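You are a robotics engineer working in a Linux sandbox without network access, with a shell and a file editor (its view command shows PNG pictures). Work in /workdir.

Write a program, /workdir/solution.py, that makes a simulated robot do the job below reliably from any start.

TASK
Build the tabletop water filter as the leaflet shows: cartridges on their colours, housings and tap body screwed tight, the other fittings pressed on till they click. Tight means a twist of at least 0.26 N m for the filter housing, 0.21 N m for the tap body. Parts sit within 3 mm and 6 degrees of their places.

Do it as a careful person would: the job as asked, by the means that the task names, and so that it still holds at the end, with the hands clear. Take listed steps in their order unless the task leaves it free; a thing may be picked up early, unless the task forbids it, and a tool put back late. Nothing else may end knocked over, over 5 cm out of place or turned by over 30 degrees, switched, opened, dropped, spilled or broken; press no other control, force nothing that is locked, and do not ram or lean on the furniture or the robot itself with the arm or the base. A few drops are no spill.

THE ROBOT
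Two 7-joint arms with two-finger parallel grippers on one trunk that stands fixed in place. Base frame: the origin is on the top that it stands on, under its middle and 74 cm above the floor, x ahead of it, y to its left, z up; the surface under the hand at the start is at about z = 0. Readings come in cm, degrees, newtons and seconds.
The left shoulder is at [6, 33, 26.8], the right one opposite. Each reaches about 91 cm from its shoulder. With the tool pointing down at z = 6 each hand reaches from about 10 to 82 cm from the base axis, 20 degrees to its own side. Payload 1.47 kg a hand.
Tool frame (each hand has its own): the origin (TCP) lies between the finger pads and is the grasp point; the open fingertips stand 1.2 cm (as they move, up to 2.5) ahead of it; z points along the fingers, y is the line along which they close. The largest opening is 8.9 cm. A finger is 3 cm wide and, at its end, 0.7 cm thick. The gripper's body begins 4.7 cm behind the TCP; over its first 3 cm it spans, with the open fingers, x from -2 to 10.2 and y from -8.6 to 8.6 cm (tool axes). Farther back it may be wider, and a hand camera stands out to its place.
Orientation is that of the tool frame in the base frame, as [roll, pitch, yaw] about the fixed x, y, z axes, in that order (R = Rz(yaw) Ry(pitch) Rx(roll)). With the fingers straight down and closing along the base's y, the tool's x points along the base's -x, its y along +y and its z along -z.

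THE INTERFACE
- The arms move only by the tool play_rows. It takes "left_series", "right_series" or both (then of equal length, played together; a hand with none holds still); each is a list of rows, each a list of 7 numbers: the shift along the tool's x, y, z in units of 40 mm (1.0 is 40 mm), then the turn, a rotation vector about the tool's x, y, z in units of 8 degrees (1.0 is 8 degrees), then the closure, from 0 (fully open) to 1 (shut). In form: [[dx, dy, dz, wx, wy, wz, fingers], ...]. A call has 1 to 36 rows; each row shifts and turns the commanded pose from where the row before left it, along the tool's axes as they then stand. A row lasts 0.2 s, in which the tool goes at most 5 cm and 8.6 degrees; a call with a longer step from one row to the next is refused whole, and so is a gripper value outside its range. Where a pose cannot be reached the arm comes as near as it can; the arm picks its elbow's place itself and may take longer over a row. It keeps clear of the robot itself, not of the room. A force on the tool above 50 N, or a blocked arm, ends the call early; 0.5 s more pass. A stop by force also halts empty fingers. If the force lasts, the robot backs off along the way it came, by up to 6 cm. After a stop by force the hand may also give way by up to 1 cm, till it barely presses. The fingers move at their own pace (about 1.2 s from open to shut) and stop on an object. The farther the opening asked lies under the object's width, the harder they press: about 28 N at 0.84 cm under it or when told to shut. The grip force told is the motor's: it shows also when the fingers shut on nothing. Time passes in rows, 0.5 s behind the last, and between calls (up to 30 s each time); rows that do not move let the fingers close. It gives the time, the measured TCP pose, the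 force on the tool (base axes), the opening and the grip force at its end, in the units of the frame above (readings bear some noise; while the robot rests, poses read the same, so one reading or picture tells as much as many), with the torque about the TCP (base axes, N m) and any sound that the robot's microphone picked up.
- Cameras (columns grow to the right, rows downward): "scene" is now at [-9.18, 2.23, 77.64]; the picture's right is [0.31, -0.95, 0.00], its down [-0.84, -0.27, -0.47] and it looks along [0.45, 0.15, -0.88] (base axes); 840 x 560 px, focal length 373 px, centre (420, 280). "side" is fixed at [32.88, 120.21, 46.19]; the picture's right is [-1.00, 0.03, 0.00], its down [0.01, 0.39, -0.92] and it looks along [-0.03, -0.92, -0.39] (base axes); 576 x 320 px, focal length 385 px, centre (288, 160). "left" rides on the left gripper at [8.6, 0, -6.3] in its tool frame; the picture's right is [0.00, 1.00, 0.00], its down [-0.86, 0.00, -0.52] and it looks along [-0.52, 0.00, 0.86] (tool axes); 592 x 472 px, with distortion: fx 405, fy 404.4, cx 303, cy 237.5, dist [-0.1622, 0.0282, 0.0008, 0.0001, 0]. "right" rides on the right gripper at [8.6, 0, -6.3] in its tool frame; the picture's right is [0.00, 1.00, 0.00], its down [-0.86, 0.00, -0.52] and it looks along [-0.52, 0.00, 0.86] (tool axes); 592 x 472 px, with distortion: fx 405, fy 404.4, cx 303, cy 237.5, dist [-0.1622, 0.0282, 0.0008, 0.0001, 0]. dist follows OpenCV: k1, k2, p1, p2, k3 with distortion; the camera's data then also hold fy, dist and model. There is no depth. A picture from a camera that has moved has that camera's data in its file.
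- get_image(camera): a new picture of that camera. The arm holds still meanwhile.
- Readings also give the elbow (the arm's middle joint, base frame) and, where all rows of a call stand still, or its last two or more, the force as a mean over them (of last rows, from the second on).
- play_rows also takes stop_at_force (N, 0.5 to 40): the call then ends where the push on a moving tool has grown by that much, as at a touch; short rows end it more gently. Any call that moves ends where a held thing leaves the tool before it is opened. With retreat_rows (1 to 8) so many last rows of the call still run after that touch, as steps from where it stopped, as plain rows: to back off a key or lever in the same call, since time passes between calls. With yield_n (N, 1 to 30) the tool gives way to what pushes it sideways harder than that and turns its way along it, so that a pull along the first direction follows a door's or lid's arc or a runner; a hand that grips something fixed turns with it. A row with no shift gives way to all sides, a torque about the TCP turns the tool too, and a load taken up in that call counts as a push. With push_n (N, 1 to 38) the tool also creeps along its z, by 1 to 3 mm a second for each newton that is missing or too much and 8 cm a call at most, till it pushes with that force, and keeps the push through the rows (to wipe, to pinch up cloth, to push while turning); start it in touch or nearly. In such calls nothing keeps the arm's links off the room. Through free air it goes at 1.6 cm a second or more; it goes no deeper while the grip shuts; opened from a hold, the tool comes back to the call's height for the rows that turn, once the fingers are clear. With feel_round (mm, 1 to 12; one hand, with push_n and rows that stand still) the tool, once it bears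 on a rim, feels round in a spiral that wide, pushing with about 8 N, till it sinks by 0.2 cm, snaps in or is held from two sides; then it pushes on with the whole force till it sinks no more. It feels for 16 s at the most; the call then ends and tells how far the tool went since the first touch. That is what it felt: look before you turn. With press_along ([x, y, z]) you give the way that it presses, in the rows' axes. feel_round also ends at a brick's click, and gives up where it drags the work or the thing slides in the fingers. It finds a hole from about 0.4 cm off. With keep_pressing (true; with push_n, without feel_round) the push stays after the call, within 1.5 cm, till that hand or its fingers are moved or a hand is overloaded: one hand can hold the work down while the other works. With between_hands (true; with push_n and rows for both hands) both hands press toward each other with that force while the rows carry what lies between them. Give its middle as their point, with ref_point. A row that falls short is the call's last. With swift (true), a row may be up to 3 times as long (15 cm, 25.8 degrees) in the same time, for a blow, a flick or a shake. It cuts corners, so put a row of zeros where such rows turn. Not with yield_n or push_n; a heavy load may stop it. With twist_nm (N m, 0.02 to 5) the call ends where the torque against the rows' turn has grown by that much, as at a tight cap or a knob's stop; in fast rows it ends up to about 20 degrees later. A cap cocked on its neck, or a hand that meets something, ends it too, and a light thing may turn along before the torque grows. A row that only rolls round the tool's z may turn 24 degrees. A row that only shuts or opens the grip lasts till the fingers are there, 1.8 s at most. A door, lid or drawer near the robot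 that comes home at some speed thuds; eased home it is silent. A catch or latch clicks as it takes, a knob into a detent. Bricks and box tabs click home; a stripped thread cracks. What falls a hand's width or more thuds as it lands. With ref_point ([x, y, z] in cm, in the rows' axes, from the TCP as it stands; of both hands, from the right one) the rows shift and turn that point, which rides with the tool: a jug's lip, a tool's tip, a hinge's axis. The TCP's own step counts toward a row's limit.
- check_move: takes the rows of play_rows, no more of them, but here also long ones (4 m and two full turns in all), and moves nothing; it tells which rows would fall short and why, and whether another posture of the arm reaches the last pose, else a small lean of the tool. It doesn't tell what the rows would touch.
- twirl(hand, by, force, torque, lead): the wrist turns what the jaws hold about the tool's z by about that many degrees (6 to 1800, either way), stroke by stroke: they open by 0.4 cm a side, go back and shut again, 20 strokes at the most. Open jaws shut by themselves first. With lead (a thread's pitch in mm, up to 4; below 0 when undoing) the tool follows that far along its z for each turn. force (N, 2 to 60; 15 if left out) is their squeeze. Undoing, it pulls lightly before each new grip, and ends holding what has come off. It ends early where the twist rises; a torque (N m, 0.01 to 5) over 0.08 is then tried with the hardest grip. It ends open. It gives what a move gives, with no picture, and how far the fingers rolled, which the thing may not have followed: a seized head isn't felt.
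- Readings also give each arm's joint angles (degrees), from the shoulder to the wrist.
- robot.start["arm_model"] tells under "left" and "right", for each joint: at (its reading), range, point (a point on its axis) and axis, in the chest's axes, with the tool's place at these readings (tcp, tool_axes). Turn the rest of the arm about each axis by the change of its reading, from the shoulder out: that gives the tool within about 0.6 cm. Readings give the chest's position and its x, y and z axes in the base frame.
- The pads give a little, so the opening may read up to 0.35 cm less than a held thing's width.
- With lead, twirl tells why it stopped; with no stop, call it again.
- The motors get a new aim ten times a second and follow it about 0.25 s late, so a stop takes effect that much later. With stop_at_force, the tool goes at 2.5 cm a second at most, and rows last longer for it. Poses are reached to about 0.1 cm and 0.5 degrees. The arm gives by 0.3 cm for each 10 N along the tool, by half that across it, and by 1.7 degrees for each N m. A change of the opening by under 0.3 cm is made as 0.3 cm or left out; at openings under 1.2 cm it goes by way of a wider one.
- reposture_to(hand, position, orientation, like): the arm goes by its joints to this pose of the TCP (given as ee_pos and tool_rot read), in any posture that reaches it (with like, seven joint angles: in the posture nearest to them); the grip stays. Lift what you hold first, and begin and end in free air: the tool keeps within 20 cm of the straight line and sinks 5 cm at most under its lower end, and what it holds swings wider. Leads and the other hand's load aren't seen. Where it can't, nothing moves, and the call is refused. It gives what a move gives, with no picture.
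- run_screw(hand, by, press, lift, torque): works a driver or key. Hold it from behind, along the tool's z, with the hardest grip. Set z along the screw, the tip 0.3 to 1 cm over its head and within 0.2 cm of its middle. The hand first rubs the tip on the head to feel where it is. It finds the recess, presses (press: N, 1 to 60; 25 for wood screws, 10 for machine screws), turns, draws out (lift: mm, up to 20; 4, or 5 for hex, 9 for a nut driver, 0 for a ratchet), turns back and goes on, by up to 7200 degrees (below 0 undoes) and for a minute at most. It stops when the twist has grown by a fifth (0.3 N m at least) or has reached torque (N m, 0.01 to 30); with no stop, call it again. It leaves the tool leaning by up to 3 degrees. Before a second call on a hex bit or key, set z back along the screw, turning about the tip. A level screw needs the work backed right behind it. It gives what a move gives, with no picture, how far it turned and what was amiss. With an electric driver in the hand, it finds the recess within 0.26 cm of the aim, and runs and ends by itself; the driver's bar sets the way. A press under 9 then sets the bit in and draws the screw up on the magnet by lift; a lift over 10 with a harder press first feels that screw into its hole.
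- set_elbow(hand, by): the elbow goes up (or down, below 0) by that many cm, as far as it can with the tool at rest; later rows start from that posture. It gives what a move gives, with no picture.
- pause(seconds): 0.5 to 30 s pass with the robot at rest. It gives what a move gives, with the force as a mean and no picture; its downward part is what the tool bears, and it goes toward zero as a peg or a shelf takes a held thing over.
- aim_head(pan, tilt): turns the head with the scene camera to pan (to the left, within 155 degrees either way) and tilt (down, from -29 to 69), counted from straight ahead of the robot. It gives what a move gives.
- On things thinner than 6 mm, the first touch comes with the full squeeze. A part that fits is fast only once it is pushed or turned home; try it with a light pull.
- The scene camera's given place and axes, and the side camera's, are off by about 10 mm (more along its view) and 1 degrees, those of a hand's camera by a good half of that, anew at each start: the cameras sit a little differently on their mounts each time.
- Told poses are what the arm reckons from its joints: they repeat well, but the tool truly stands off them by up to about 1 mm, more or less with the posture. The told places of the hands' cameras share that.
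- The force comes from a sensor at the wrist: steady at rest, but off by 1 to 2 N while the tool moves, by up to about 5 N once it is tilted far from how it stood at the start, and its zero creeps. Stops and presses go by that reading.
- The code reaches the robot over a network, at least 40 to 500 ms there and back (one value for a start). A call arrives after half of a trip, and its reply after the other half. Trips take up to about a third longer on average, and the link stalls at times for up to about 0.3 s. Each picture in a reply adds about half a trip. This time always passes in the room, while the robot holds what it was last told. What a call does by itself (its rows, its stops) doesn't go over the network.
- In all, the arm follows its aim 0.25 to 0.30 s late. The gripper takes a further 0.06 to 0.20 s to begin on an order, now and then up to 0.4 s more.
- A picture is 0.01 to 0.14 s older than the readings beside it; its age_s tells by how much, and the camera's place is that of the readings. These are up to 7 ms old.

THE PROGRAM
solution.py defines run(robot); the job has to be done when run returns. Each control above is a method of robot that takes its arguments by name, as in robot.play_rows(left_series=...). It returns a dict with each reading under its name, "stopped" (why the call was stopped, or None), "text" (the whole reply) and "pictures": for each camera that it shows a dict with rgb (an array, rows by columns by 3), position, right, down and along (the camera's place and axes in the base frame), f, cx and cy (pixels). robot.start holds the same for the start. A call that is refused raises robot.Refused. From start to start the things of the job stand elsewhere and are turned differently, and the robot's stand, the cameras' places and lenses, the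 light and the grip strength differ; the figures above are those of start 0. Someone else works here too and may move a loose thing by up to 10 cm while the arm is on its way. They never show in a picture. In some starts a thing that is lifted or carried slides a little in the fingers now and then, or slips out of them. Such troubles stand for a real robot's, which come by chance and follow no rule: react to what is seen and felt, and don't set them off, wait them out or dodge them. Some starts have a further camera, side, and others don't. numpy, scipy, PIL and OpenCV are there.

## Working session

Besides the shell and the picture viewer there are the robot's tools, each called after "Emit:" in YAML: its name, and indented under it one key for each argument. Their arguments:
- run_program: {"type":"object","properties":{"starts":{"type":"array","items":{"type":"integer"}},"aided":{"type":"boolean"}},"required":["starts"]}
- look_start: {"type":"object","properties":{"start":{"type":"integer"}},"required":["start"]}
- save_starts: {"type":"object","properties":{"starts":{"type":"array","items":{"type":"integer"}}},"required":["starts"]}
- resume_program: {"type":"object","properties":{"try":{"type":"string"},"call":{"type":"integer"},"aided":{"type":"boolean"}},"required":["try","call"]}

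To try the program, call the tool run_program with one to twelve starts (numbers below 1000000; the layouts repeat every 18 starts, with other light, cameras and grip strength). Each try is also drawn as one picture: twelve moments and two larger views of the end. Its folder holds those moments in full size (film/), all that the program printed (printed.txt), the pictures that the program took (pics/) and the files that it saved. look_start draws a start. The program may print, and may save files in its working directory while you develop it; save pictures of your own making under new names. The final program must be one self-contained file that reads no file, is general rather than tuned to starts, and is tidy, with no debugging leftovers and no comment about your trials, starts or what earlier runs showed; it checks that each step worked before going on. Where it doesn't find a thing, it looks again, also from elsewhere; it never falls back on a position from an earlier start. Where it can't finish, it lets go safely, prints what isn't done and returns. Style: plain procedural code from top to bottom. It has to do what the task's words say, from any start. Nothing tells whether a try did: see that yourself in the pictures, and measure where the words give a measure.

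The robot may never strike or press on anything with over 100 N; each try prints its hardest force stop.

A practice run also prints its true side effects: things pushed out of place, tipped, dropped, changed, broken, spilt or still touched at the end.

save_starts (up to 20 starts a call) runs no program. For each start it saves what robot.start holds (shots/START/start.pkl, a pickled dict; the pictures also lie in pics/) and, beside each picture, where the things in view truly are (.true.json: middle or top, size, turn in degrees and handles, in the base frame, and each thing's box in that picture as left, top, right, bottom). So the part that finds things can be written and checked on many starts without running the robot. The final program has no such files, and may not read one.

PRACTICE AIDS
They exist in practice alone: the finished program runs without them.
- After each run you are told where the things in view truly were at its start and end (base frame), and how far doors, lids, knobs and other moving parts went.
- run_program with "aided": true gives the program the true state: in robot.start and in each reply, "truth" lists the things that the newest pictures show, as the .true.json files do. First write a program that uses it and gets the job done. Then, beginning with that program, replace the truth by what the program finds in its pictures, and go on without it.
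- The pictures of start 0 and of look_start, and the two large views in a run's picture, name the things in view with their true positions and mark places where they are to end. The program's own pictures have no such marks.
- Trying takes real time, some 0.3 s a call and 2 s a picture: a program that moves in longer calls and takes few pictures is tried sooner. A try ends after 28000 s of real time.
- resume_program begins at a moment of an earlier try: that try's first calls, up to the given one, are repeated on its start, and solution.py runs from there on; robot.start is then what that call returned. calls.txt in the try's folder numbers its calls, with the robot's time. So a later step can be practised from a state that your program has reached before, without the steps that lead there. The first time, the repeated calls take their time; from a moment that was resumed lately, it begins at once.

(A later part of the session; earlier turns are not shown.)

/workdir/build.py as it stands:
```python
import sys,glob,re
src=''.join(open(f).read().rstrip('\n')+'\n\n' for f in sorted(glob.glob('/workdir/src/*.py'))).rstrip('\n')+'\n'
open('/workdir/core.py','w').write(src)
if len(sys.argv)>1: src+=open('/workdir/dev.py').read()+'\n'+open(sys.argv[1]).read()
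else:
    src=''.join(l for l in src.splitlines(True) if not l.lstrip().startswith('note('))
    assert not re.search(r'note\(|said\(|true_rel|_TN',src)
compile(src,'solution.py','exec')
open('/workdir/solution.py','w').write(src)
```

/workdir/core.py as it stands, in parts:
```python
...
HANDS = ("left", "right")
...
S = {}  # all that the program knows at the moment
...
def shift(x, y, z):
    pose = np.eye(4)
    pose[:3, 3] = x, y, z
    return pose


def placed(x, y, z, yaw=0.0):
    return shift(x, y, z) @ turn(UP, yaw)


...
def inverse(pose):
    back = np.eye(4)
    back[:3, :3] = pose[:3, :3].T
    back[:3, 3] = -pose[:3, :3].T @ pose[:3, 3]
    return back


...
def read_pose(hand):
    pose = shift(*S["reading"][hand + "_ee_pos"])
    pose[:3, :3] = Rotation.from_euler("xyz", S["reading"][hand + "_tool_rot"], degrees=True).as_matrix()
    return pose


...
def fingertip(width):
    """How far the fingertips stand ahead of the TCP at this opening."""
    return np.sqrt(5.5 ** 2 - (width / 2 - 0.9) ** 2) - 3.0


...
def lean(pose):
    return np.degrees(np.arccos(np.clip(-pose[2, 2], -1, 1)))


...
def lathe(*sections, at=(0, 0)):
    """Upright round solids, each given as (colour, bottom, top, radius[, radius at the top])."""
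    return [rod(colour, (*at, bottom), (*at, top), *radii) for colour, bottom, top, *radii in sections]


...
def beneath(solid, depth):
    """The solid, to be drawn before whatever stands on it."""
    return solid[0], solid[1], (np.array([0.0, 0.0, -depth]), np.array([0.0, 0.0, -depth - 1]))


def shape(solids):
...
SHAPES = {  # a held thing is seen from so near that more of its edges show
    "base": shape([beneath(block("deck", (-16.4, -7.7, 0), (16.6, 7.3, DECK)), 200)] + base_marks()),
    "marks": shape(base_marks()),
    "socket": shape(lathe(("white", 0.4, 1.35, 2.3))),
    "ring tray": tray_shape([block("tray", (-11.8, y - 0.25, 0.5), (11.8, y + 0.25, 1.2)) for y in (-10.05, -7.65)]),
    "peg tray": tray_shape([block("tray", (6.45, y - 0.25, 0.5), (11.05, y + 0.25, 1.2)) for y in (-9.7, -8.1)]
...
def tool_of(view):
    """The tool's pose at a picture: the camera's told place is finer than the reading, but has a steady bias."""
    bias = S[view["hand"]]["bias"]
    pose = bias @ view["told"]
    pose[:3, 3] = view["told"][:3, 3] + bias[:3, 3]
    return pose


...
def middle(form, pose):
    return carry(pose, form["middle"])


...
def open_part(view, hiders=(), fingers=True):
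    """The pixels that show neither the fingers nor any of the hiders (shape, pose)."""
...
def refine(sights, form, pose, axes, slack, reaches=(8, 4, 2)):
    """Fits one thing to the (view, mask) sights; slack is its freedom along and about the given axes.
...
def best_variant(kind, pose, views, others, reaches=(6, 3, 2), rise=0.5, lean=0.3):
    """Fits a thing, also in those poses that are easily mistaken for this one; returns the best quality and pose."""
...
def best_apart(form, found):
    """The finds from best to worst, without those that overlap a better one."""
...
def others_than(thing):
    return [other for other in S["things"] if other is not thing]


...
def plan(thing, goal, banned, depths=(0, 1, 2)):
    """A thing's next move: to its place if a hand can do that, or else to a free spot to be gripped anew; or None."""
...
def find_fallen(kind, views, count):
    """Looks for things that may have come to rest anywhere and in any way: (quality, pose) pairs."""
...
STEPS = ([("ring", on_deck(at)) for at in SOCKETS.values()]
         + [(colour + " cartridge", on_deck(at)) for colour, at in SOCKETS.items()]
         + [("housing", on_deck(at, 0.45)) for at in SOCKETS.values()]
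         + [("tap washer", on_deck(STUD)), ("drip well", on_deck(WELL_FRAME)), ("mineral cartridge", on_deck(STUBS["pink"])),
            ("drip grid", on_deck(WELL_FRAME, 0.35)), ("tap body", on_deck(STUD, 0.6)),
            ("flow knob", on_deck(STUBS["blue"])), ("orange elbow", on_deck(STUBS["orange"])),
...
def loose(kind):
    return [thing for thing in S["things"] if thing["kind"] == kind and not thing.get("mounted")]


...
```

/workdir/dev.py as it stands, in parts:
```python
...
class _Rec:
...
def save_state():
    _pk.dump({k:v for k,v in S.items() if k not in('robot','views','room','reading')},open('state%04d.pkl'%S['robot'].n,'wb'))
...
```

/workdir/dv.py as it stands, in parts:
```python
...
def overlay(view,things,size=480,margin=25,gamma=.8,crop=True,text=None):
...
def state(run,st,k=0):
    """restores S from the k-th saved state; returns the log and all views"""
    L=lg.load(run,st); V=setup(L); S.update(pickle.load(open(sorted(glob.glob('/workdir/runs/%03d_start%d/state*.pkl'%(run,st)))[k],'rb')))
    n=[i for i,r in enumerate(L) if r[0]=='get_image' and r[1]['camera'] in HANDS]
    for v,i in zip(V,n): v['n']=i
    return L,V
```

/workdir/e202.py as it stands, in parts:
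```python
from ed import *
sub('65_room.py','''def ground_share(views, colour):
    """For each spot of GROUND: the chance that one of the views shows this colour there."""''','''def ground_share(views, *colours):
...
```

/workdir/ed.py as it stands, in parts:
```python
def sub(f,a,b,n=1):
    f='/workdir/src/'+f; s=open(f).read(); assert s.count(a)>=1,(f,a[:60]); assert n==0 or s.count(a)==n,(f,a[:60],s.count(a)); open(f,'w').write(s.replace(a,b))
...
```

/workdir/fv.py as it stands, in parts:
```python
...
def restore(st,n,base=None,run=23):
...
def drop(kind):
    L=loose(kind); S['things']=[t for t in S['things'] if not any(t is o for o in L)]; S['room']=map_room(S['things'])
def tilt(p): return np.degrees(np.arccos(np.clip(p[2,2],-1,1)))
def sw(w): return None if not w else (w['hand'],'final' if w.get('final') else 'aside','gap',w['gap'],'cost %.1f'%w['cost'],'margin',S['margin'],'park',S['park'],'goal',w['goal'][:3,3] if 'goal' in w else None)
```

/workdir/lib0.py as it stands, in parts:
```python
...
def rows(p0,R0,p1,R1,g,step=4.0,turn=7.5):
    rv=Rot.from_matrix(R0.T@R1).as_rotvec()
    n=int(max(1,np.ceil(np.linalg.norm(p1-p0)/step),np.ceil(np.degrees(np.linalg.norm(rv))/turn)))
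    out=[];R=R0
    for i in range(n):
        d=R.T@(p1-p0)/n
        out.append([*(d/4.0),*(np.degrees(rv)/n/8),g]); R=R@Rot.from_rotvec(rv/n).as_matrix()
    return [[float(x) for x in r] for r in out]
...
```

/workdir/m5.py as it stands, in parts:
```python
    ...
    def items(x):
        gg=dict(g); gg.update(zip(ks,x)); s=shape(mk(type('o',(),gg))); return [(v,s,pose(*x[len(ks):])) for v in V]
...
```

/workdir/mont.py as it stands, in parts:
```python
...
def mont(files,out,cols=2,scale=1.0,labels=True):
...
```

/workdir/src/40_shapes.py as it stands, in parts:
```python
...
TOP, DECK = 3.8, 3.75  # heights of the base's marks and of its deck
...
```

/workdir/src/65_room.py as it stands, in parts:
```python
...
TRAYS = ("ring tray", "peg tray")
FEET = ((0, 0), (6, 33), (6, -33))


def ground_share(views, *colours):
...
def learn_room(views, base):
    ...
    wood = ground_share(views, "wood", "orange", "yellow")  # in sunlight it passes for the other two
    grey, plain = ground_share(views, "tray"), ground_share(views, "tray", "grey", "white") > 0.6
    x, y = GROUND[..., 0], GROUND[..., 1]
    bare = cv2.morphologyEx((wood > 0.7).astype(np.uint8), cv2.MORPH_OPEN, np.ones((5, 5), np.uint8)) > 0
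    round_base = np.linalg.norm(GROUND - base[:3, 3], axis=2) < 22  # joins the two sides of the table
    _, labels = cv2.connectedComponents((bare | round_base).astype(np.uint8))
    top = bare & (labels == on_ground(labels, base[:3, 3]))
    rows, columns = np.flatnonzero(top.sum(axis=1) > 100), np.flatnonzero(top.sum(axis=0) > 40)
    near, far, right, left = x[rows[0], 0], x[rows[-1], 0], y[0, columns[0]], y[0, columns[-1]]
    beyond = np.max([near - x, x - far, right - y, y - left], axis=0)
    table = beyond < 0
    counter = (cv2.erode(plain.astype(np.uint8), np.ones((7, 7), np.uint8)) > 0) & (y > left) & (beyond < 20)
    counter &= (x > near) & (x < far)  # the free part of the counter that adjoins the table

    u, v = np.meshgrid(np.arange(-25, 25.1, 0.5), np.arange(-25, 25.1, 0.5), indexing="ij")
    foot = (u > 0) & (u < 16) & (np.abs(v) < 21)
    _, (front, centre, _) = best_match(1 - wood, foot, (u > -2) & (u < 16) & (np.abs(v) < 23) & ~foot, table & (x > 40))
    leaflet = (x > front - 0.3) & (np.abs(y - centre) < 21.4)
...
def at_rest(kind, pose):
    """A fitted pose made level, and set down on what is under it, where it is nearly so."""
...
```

View /workdir/v/a.jpg

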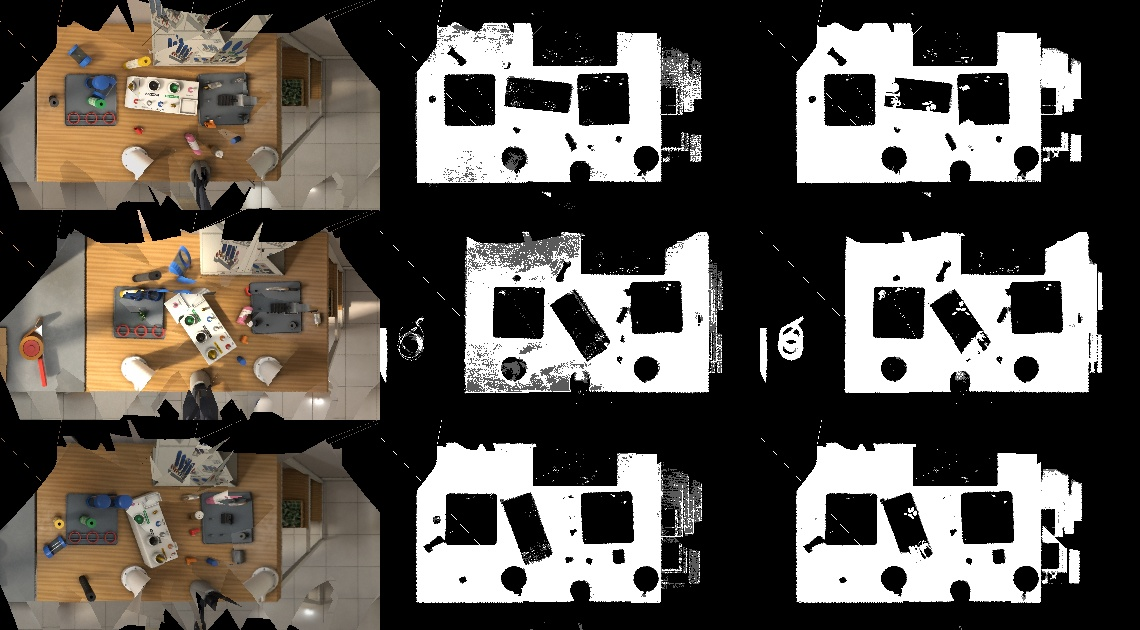

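```bash
cd /workdir && cat > e203.py <<'EOF'
from ed import *
sub('65_room.py','''    near, far, right, left = x[rows[0], 0], x[rows[-1], 0], y[0, columns[0]], y[0, columns[-1]]
''','''    near, far, left = x[rows[0], 0], x[rows[-1], 0], y[0, columns[-1]]
    right = max(y[0, columns[0]], left - TABLE_WIDTH)  # on this side a wooden shelf stands lower down
''')
sub('65_room.py','''FEET = ((0, 0), (6, 33), (6, -33))
''','''FEET = ((0, 0), (6, 33), (6, -33))
TABLE_WIDTH = 120
''')
EOF
python3 e203.py; cat > x/plain.py <<'EOF'
_run=run; _mount=mount
def mount(kind,place):
    S['step']=S.get('step',-1)+1; save_state(); _mount(kind,place)
def run(robot):
    t0=_tm.time(); _run(_Rec(robot)); print(round(S['reading']['t']),round(_tm.time()-t0),round(_tm.process_time()))
EOF
python3 build.py x/plain.py; (python3 t108.py 23:306 23:310 23:315 23:320 > o_a.txt 2>&1 &); python3 t108.py 23:312 23:318 23:319 23:322 > o_b.txt 2>&1; sleep 6; cat o_a.txt o_b.txt | sed 's/np.float64//g'
cat > t110.py <<'EOF'
from fv import *
V=restore(318,9); drop('tap washer'); b=S['base']['pose']; goal=b@dict(STEPS)['tap washer']
for ns in ((455,457),(476,478),(481,483),(476,478,481,483)):
    t0=time.time(); F=best_apart(SHAPES['tap washer'],find_fallen('tap washer',[V[n] for n in ns],1))
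    print(ns,[('%.2f'%q,p[:3,3],round(tilt(p))) for q,p in F[:3]],'%.0fs'%(time.time()-t0))
t={'kind':'tap washer','pose':at_rest('tap washer',F[0][1])}; S['things'].append(t); w=plan(t,goal,[]); print(sw(w), lean(t['pose']@w['grasp']))
V=restore(319,6); goal=S['base']['pose']@STEPS[6][1]
L=loose('housing'); t=min(L,key=lambda t:abs(t['pose'][1,3]-46.4)); t['pose']=placed(16.8,12.3,0,0); S['busy']='right'
print(sw(plan(t,goal,[])))
V=restore(315,8); drop('housing'); ns=[n for n in V if n>330]; print([(n,V[n]['hand'][0]) for n in ns])
vs=[V[n] for n in ns[-24:]]
for k in (2,4,6,14):
    t0=time.time(); F=best_apart(SHAPES['housing'],find_fallen('housing',vs[:k],1)); print(k,[('%.2f'%q,middle(SHAPES['housing'],p),round(tilt(p))) for q,p in F[:3]],'%.0fs'%(time.time()-t0))
t={'kind':'housing','pose':at_rest('housing',F[0][1])}; S['things'].append(t); t0=time.time(); w=plan(t,S['base']['pose']@STEPS[8][1],[]); print(sw(w),'%.0fs'%(time.time()-t0))
EOF
time python3 t110.py
```

```text
23:306 14s table -5.25 68.25 -38.25 80.75 to 100.75 missing [] off []
23:310 11s table -5.25 68.25 -67.25 51.75 to 71.75 missing [] off []
23:315 16s table -9.75 68.25 -52.25 66.75 to 86.75 missing [] off []
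23:320 8s table -5.25 68.25 -62.25 56.75 to 76.75 missing [] off []
23:312 13s table -10.25 67.25 -62.75 56.25 to 76.25 missing [] off []
23:318 13s table -5.25 67.75 -37.75 81.25 to 101.25 missing [] off []
23:319 11s table -5.25 67.75 -38.25 80.75 to 100.75 missing [] off [('housing', (32.6))]
23:322 12s table -5.25 67.75 -58.25 60.75 to 80.75 missing [] off []
(455, 457) [('0.60', array([39.15, 22.58,  3.76]), 8)] 0s
(476, 478) [('0.58', array([38.8 , 21.74,  3.74]), 10)] 0s
(481, 483) [('0.59', array([38.78, 21.71,  3.77]), 8)] 0s
(476, 478, 481, 483) [('0.58', array([38.8 , 21.73,  3.74]), 9)] 0s
('left', 'final', 'gap', 0.8, 'cost 2.8', 'margin', (1, 2.2), 'park', 115, 'goal', array([37.4 , 24.46,  3.57])) 9.11450505525205
('right', 'final', 'gap', 0.8, 'cost 7.0', 'margin', (1, 0.9), 'park', 160, 'goal', array([23.28, 33.2 ,  4.03]))
[(331, 'r'), (337, 'l'), (339, 'l'), (341, 'l'), (343, 'l'), (345, 'l'), (350, 'r'), (352, 'r'), (354, 'r'), (357, 'r'), (359, 'r'), (363, 'l'), (365, 'l'), (367, 'l'), (369, 'l'), (374, 'r'), (376, 'r'), (378, 'r'), (380, 'r'), (385, 'l'), (387, 'l'), (389, 'l'), (391, 'l'), (393, 'l'), (399, 'r'), (401, 'r'), (403, 'r'), (405, 'r'), (407, 'r')]
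2 [] 0s
4 [] 0s
6 [] 0s
14 [('0.64', array([27.02, 73.52,  2.73]), 91)] 1s
('left', 'aside', 'gap', 0.8, 'cost 13.4', 'margin', (1, 2.2), 'park', 115, 'goal', array([33.25, 36.25,  0.5 ])) 1s
real	0m10.531s
user	0m11.692s
sys	0m0.385s
```

```bash
cd /workdir && grep -n '"tap washer"' -A1 src/40_shapes.py; grep -n "^def lathe" -A16 src/40_shapes.py; cat > t111.py <<'EOF'
from fv import *
import core
V=restore(318,9); drop('tap washer'); k='tap washer'; ims=[]
V[474]['opening']=V[459]['opening']=V[468]['opening']=V[449]['opening']=5.4
hole=[beneath(lathe(("hole",0.61,0.62,0.6))[0],0)]
old=SHAPES[k]
print(old['colours'])
def mk(*L): return shape(lathe(*L))
hr=float(np.linalg.norm(old['points'][old['spans'][-1][0]:old['spans'][-1][1],:2],axis=1).max()); print('hole r',hr, old['points'][old['spans'][-1][0]:old['spans'][-1][1],2].max())
C={'old':old,
 'cham':mk(("black",0,0.14,1.76,1.9),("black",0.14,0.46,1.9),("black",0.46,0.6,1.9,1.76),("face",0.6,0.61,1.76),("hole",0.61,0.62,hr)),
 'cham noface':mk(("black",0,0.14,1.76,1.9),("black",0.14,0.46,1.9),("black",0.46,0.6,1.9,1.76),("face",0.6,0.61,hr)),
 'cham face':mk(("black",0,0.14,1.76,1.9),("black",0.14,0.46,1.9),("black",0.46,0.6,1.9,1.76),("face",0.6,0.61,1.76),("rim",0.61,0.62,hr)),
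 'cham face2':mk(("black",0,0.14,1.76,1.9),("black",0.14,0.46,1.9),("black",0.46,0.6,1.9,1.76),("face",0.6,0.61,1.8),("bore",0.61,0.62,hr)),
}
for name,f in C.items():
    SHAPES[k]=f; out=[]
    for ns,p0 in (((476,478),(38.8,21.7,3.7)),((481,483),(38.8,21.7,3.7)),((474,),(38.8,21.7,3.7)),((455,457),(39.15,22.58,3.7)),((459,),(39.15,22.58,3.7)),((468,),(39.25,22.9,3.7)),((449,),(27.8,-22.7,1.2))):
        vs=[V[n] for n in ns]; r=[best_variant(k,placed(*p0,0),vs,S['things'],(20,10,5,3),0.3,s) for s in (0.3,4)]
        out.append('%.2f z%.2f|%.2f t%.0f'%(r[0][0],r[0][1][2,3],r[1][0],tilt(r[1][1])))
        if name=='old' and len(ns)==1: ims+=[overlay(vs[0],[(f,x[1])],250,15,0.6) for x in r]
    print(name.ljust(11),'  '.join(out))
mont(ims,'v/a.jpg',4)
EOF
python3 t111.py
```

```text
143:    "tap washer": shape(lathe(("black", 0, 0.46, 1.9), ("black", 0.46, 0.6, 1.9, 1.76), ("face", 0.6, 0.61, 1.76),
144-                              ("bore", 0.61, 0.62, 0.66))),
15:def lathe(*sections, at=(0, 0)):
16-    """Upright round solids, each given as (colour, bottom, top, radius[, radius at the top])."""
17-    return [rod(colour, (*at, bottom), (*at, top), *radii) for colour, bottom, top, *radii in sections]
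18-
19-
20-def block(colour, low, high):
21-    corners = np.array([(x, y, z) for x in (low[0], high[0]) for y in (low[1], high[1]) for z in (low[2], high[2])], float)
22-    middle, half = corners.mean(axis=0), np.ptp(corners, axis=0) / 2
23-    along = np.where(half == half.max(), half - np.median(half), 0)
24-    return colour, corners, (middle - along, middle + along)
25-
26-
27-def hoop(colour, inner, outer, bottom, top, at=(0, 0), count=12):
28-    solids = []
29-    for k in range(count):
30-        rays = np.array([heading(360 * (k + part) / count) for part in np.linspace(0, 1, 4)])
31-        corners = np.vstack([rays * radius + (*at, z) for radius in (inner, outer) for z in (bottom, top)])
['black', 'black', 'face', 'bore']
hole r 0.6600000000000001 0.62
old         0.50 z3.79|0.56 t8  0.51 z3.88|0.59 t8  0.49 z3.73|0.45 t5  0.54 z3.80|0.59 t7  0.59 z4.40|0.58 t5  0.59 z4.46|0.55 t3  0.63 z1.12|0.63 t0
cham        0.41 z3.79|0.51 t9  0.48 z3.99|0.56 t8  0.47 z3.90|0.47 t5  0.43 z3.79|0.50 t8  0.51 z4.07|0.53 t5  0.49 z3.98|0.52 t5  0.61 z1.16|0.60 t1
cham noface 0.63 z3.67|0.63 t3  0.69 z3.71|0.69 t3  0.71 z3.82|0.73 t1  0.71 z3.69|0.70 t2  0.77 z3.86|0.77 t1  0.74 z3.84|0.75 t2  0.61 z1.24|0.61 t1
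cham face   0.38 z3.77|0.47 t9  0.44 z3.95|0.52 t7  0.45 z3.92|0.45 t5  0.43 z3.75|0.52 t8  0.48 z4.17|0.56 t5  0.47 z3.98|0.53 t5  0.47 z1.16|0.40 t6
cham face2  0.55 z3.70|0.61 t6  0.59 z3.88|0.64 t5  0.55 z3.87|0.55 t3  0.61 z3.71|0.65 t5  0.65 z4.02|0.67 t2  0.61 z4.02|0.62 t2  0.53 z1.01|0.54 t2
```

View /workdir/v/a.jpg

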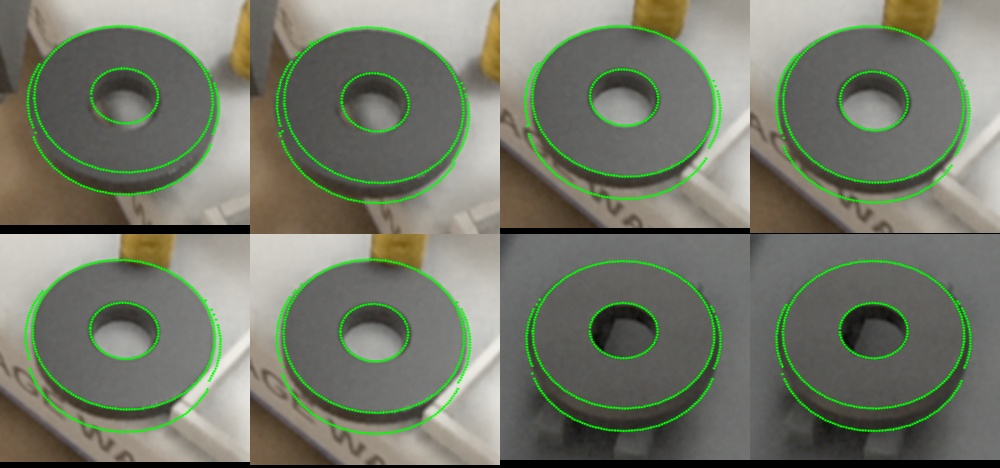

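```bash
cd /workdir && grep -n "seated\|held " src/40_shapes.py | cut -c1-150; cat > t112.py <<'EOF'
from fv import *
k='tap washer'; D=[]
for st in (198,203,204,206,207,209,211,213,215):
    F=sorted(glob.glob('runs/022_start%d/state*.pkl'%st))
    if len(F)<12: continue
    L,V=state(22,st,9); n0,n1=(int(f[-8:-4]) for f in F[9:11]); t=loose(k)[0]; b=S['base']['pose']
    vs=[v for v in V if n0<v['n']<=n1]
    cal={h:dict(S[h]) for h in HANDS}
    D.append(('tray',cal,[vs[0]],t['pose'],1.2+b[2,3],others_than(t)))
    for v in vs[-2:]: D.append(('stud',cal,[v],b@dict(STEPS)[k],DECK+b[2,3],others_than(t)))
V=restore(318,9); drop(k); V[474]['opening']=5.4; cal={h:dict(S[h]) for h in HANDS}
for ns in ((476,478),(481,483),(474,)): D.append(('deck',cal,[V[n] for n in ns],placed(38.8,21.7,3.6,0),DECK+S['base']['pose'][2,3],S['things']))
def mk(rf,c,hr,cb=0,R=1.9):
    L=([("black",0,cb,R-cb,R)] if cb else [])+[("black",cb,0.6-c,R),("black",0.6-c,0.6,R,R-c)]+([("face",0.6,0.61,rf)] if rf else [])+[("bore",0.61,0.62,hr)]
    return shape(lathe(*L))
C={'old':SHAPES[k],'none .14':mk(0,.14,.66,.14),'none .07':mk(0,.07,.66,.07),'none .07 .7':mk(0,.07,.7,.07),'1.84':mk(1.84,.06,.68,.06),'1.87':mk(1.87,.03,.68,.03),'1.84 .7':mk(1.84,.06,.7,0.1)}
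for name,f in C.items():
    SHAPES[k]=f; R={}
    for w,cal,vs,p,z,oth in D:
        S.update(cal); r=[best_variant(k,p,vs,oth,(20,10,5,3),0.3,s) for s in (0.3,4)]
        R.setdefault(w,[]).append((r[0][0],r[0][1][2,3]-z,r[1][0]/r[0][0],tilt(r[1][1]),np.linalg.norm((r[0][1]-p)[:2,3])))
    print(name.ljust(11),' | '.join('%s q %.2f/%.2f dz %.2f+-%.2f gain %.2f tilt %.0f xy %.2f'%(w,np.mean(a[:,0]),a[:,0].min(),np.mean(a[:,1]),np.std(a[:,1]),a[:,2].max(),a[:,3].max(),a[:,4].mean()) for w,a in ((w,np.array(a)) for w,a in R.items())))
EOF
time python3 t112.py
```

```text
127:SHAPES = {  # a held thing is seen from so near that more of its edges show
146:    "held mineral cartridge": mineral_shape(("face", 8.4, 8.41, 1.07)),
148:    "seated drip grid": grid_shape(1.4),
152:    "held flow knob": knob_shape("ribs"),
old         tray q 0.61/0.52 dz 0.11+-0.05 gain 1.01 tilt 4 xy 0.10 | stud q 0.64/0.60 dz 0.12+-0.07 gain 1.02 tilt 1 xy 0.09 | deck q 0.50/0.49 dz 0.23+-0.07 gain 1.17 tilt 8 xy 0.04
none .14    tray q 0.58/0.49 dz 0.23+-0.05 gain 1.01 tilt 1 xy 0.08 | stud q 0.76/0.71 dz 0.12+-0.05 gain 1.02 tilt 1 xy 0.08 | deck q 0.68/0.63 dz 0.15+-0.07 gain 1.02 tilt 4 xy 0.06
none .07    tray q 0.58/0.49 dz 0.07+-0.07 gain 1.03 tilt 2 xy 0.10 | stud q 0.76/0.71 dz -0.08+-0.06 gain 1.04 tilt 3 xy 0.12 | deck q 0.70/0.68 dz 0.05+-0.01 gain 1.01 tilt 1 xy 0.03
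none .07 .7 tray q 0.52/0.42 dz 0.04+-0.06 gain 1.04 tilt 2 xy 0.11 | stud q 0.72/0.68 dz -0.08+-0.05 gain 1.04 tilt 2 xy 0.12 | deck q 0.72/0.69 dz 0.05+-0.02 gain 1.00 tilt 1 xy 0.03
1.84        tray q 0.51/0.37 dz -0.13+-0.24 gain 1.11 tilt 4 xy 0.33 | stud q 0.56/0.53 dz -0.05+-0.06 gain 1.19 tilt 5 xy 0.13 | deck q 0.65/0.58 dz 0.11+-0.03 gain 1.02 tilt 3 xy 0.04
1.87        tray q 0.45/0.35 dz 0.14+-0.06 gain 1.29 tilt 4 xy 0.08 | stud q 0.57/0.53 dz -0.14+-0.07 gain 1.15 tilt 6 xy 0.15 | deck q 0.68/0.61 dz 0.03+-0.03 gain 1.01 tilt 1 xy 0.04
1.84 .7     tray q 0.46/0.34 dz 0.04+-0.29 gain 1.24 tilt 5 xy 0.21 | stud q 0.54/0.51 dz 0.04+-0.08 gain 1.17 tilt 6 xy 0.09 | deck q 0.67/0.62 dz 0.12+-0.04 gain 1.03 tilt 3 xy 0.05
real	0m12.284s
user	0m17.212s
sys	0m0.997s
```

```bash
cd /workdir && cat > e204.py <<'EOF'
from ed import *
sub('40_shapes.py','''    "tap washer": shape(lathe(("black", 0, 0.46, 1.9), ("black", 0.46, 0.6, 1.9, 1.76), ("face", 0.6, 0.61, 1.76),
                              ("bore", 0.61, 0.62, 0.66))),
''','''    "tap washer": shape(lathe(("black", 0, 0.07, 1.83, 1.9), ("black", 0.07, 0.53, 1.9), ("black", 0.53, 0.6, 1.9, 1.83),
                              ("bore", 0.61, 0.62, 0.66))),
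    "held tap washer": shape(lathe(("black", 0, 0.46, 1.9), ("black", 0.46, 0.6, 1.9, 1.76), ("face", 0.6, 0.61, 1.76),
                                   ("bore", 0.61, 0.62, 0.66))),
''')
EOF
python3 e204.py; python3 build.py x/plain.py; cat > t113.py <<'EOF'
# in-hand fits of the washer with the old and the new shape
from fv import *
k='tap washer'; core.note=lambda *a,**k:None
for st in (198,203,204,206,207,209,211,213,215):
    F=sorted(glob.glob('runs/022_start%d/state*.pkl'%st))
    L,V=state(22,st,9); n0,n1=(int(f[-8:-4]) for f in F[9:11]); t=loose(k)[0]
    vs=[v for v in V if n0<v['n']<=n1]; v=next((v for v in vs if 3.2<v['opening']<3.95),None)
    if v is None: continue
    p=best_variant(k,t['pose'],[vs[0]],others_than(t),(20,10,5,3),0.3,.3)[1]; p=at_rest(k,p)
    i=next(i for i in range(vs[0]['n'],n1) if isinstance(L[i][2],dict) and L[i][2].get(v['hand']+'_opening',9)<3.95)
    S['reading']=L[i][2]; held=inverse(read_pose(v['hand']))@p; T=tool_of(v); pose=T@held; pads=T@shift(0,0,fingertip(3.8)-1); out=[]
    for f in (SHAPES['held '+k],SHAPES[k]):
        b,q,_=refine([(v,open_part(v))],f,pose,pads,[0.12,0.05,0.05,0.4,0.6,2],(12,7,4,2,2)); out.append((round(q,2),(inverse(T)@b-held)[:3,3]))
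    print(st,out)
EOF
python3 t113.py | sed 's/np.float64//g; s/array//g'; (python3 t108.py 23:306 23:307 23:308 23:309 23:310 23:311 22:198 22:203 22:205 > o_a.txt 2>&1 &); python3 t108.py 23:312 23:315 23:318 23:319 23:320 23:322 22:208 22:209 22:214 > o_b.txt 2>&1; sleep 10; cat o_a.txt o_b.txt | sed 's/np.float64//g' | grep -v "missing \[\] off \[\]"
```

```text
198 [((0.72), ([ 0.01, -0.07,  0.  ])), ((0.73), ([ 0.06, -0.07,  0.01]))]
203 [((0.72), ([-0.12, -0.01,  0.  ])), ((0.77), ([-0.08, -0.01,  0.01]))]
204 [((0.63), ([0.02, 0.12, 0.08])), ((0.72), ([0.06, 0.12, 0.1 ]))]
206 [((0.75), ([-0.02,  0.05,  0.  ])), ((0.83), ([0.02, 0.05, 0.02]))]
207 [((0.69), ([-0.21, -0.04,  0.  ])), ((0.78), ([-0.17, -0.03,  0.01]))]
209 [((0.75), ([-0.03, -0.1 , -0.01])), ((0.83), ([ 0.01, -0.1 ,  0.01]))]
211 [((0.73), ([-0.05,  0.01,  0.01])), ((0.78), ([-0.  ,  0.01,  0.02]))]
213 [((0.64), ([-0.  ,  0.05,  0.04])), ((0.71), ([0.06, 0.05, 0.03]))]
215 [((0.72), ([-0.07,  0.02, -0.01])), ((0.77), ([-0.02,  0.02, -0.01]))]
23:319 12s table -5.25 67.75 -38.25 80.75 to 100.75 missing [] off [('housing', (32.6))]
```

```bash
cd /workdir && python3 - <<'EOF'
from ed import *
s=open('src/40_shapes.py').read()
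if '"held tap washer"' in s:
    sub('40_shapes.py','''    "held tap washer": shape(lathe(("black", 0, 0.46, 1.9), ("black", 0.46, 0.6, 1.9, 1.76), ("face", 0.6, 0.61, 1.76),
                                   ("bore", 0.61, 0.62, 0.66))),
''','')
EOF
python3 build.py x/plain.py && rm -rf src_c17 && cp -r src src_c17 && tail -8 solution.py && grep -n "tap washer\"" src/40_shapes.py && awk 'length>125 {print FILENAME": "FNR}' src/*.py | head
```

```text
    t=min(T,key=lambda t:np.linalg.norm(np.array(t['centre'][:2])-goal[:2,3])); return np.r_[np.array(t['centre'][:2])-goal[:2,3],t['foot_top_z'][0]-TOP,t['tilt'],t['yaw']]
_TN={'housing':'filter housing','ring':'sealing ring','gauge':'pressure gauge'}

_run=run; _mount=mount
def mount(kind,place):
    S['step']=S.get('step',-1)+1; save_state(); _mount(kind,place)
def run(robot):
    t0=_tm.time(); _run(_Rec(robot)); print(round(S['reading']['t']),round(_tm.time()-t0),round(_tm.process_time()))
143:    "tap washer": shape(lathe(("black", 0, 0.07, 1.83, 1.9), ("black", 0.07, 0.53, 1.9), ("black", 0.53, 0.6, 1.9, 1.83),
src/80_handle.py: 105
src/80_handle.py: 251
src/80_handle.py: 258
src/90_job.py: 97
```

```bash
cd /workdir && ls && wc -l solution.py && ls runs | tail -15
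```

```text
__pycache__
build.py
c6.pkl
cal1.pkl
cal1.py
cl.sh
core.py
dev.py
dv.py
e1.py
e10.py
e11.py
e12.py
e2.py
e200.py
e201.py
e202.py
e203.py
e204.py
e3.py
e4.py
e5.py
e6.py
e7.py
e8.py
e9.py
ed.py
fake.py
final_a.py
fv.py
kin0.py
lg.py
lib0.py
m1.pkl
m1.py
m10.py
m11.py
m2.pkl
m2.py
m3.py
m4.py
m5.py
m6.py
m7.py
m8.py
m9.pkl
m9.py
mkw.py
mont.py
o_310.txt
o_312.txt
o_315.txt
o_318.txt
o_319.txt
o_322.txt
o_a.txt
o_b.txt
ortho.py
ov.py
pics
runs
s306.pkl
s307.pkl
s308.pkl
s309.pkl
s310.pkl
s311.pkl
s312.pkl
s315.pkl
s318.pkl
s319.pkl
s320.pkl
s322.pkl
shots
smp_drip_grid.pkl
smp_drip_well.pkl
smp_flow_knob.pkl
smp_gauge.pkl
smp_spout.pkl
smp_tap_body.pkl
smp_tap_washer.pkl
solution.py
src
src_c10
src_c11
src_c12
src_c13
src_c14
src_c15
src_c15pre
src_c16
src_c17
src_c3
src_c6
src_c7
src_c8
src_c9
start0
t1.py
t10.py
t100.py
t101.py
t102.py
t103.py
t104.py
t105.py
t106.py
t107.py
t108.py
t109.py
t11.py
t110.py
t111.py
t112.py
t113.py
t12.py
t13.py
t14.py
t15.py
t16.py
t17.py
t18.py
t19.py
t2.py
t20.py
t21.py
t22.py
t23.py
t24.py
t25.py
t26.py
t27.py
t28.py
t29.py
t3.py
t30.py
t31.py
t32.py
t33.py
t34.py
t35.py
t36.py
t37.py
t38.py
t39.py
t4.py
t40.py
t41.py
t42.py
t43.py
t44.py
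t45.py
t46.py
t47.py
t48.py
t49.py
t5.py
t50.py
t51.py
t52.py
t53.py
t54.py
t55.py
t56.py
t57.py
t58.py
t59.py
t6.py
t60.py
t61.py
t62.py
t63.py
t64.py
t65.py
t66.py
t67.py
t68.py
t69.py
t7.py
t70.py
t71.py
t72.py
t73.py
t74.py
t75.py
t76.py
t77.py
t78.py
t79.py
t8.py
t80.py
t81.py
t82.py
t83.py
t84.py
t85.py
t86.py
t87.py
t88.py
t89.py
t9.py
t90.py
t91.py
t92.py
t93.py
t94.py
t95.py
t96.py
u.py
v
vis0.py
w
wood.pkl
x
2529 solution.py
022_start213
022_start214
022_start215
023_start306
023_start307
023_start308
023_start309
023_start310
023_start311
023_start312
023_start315
023_start318
023_start319
023_start320
023_start322
```

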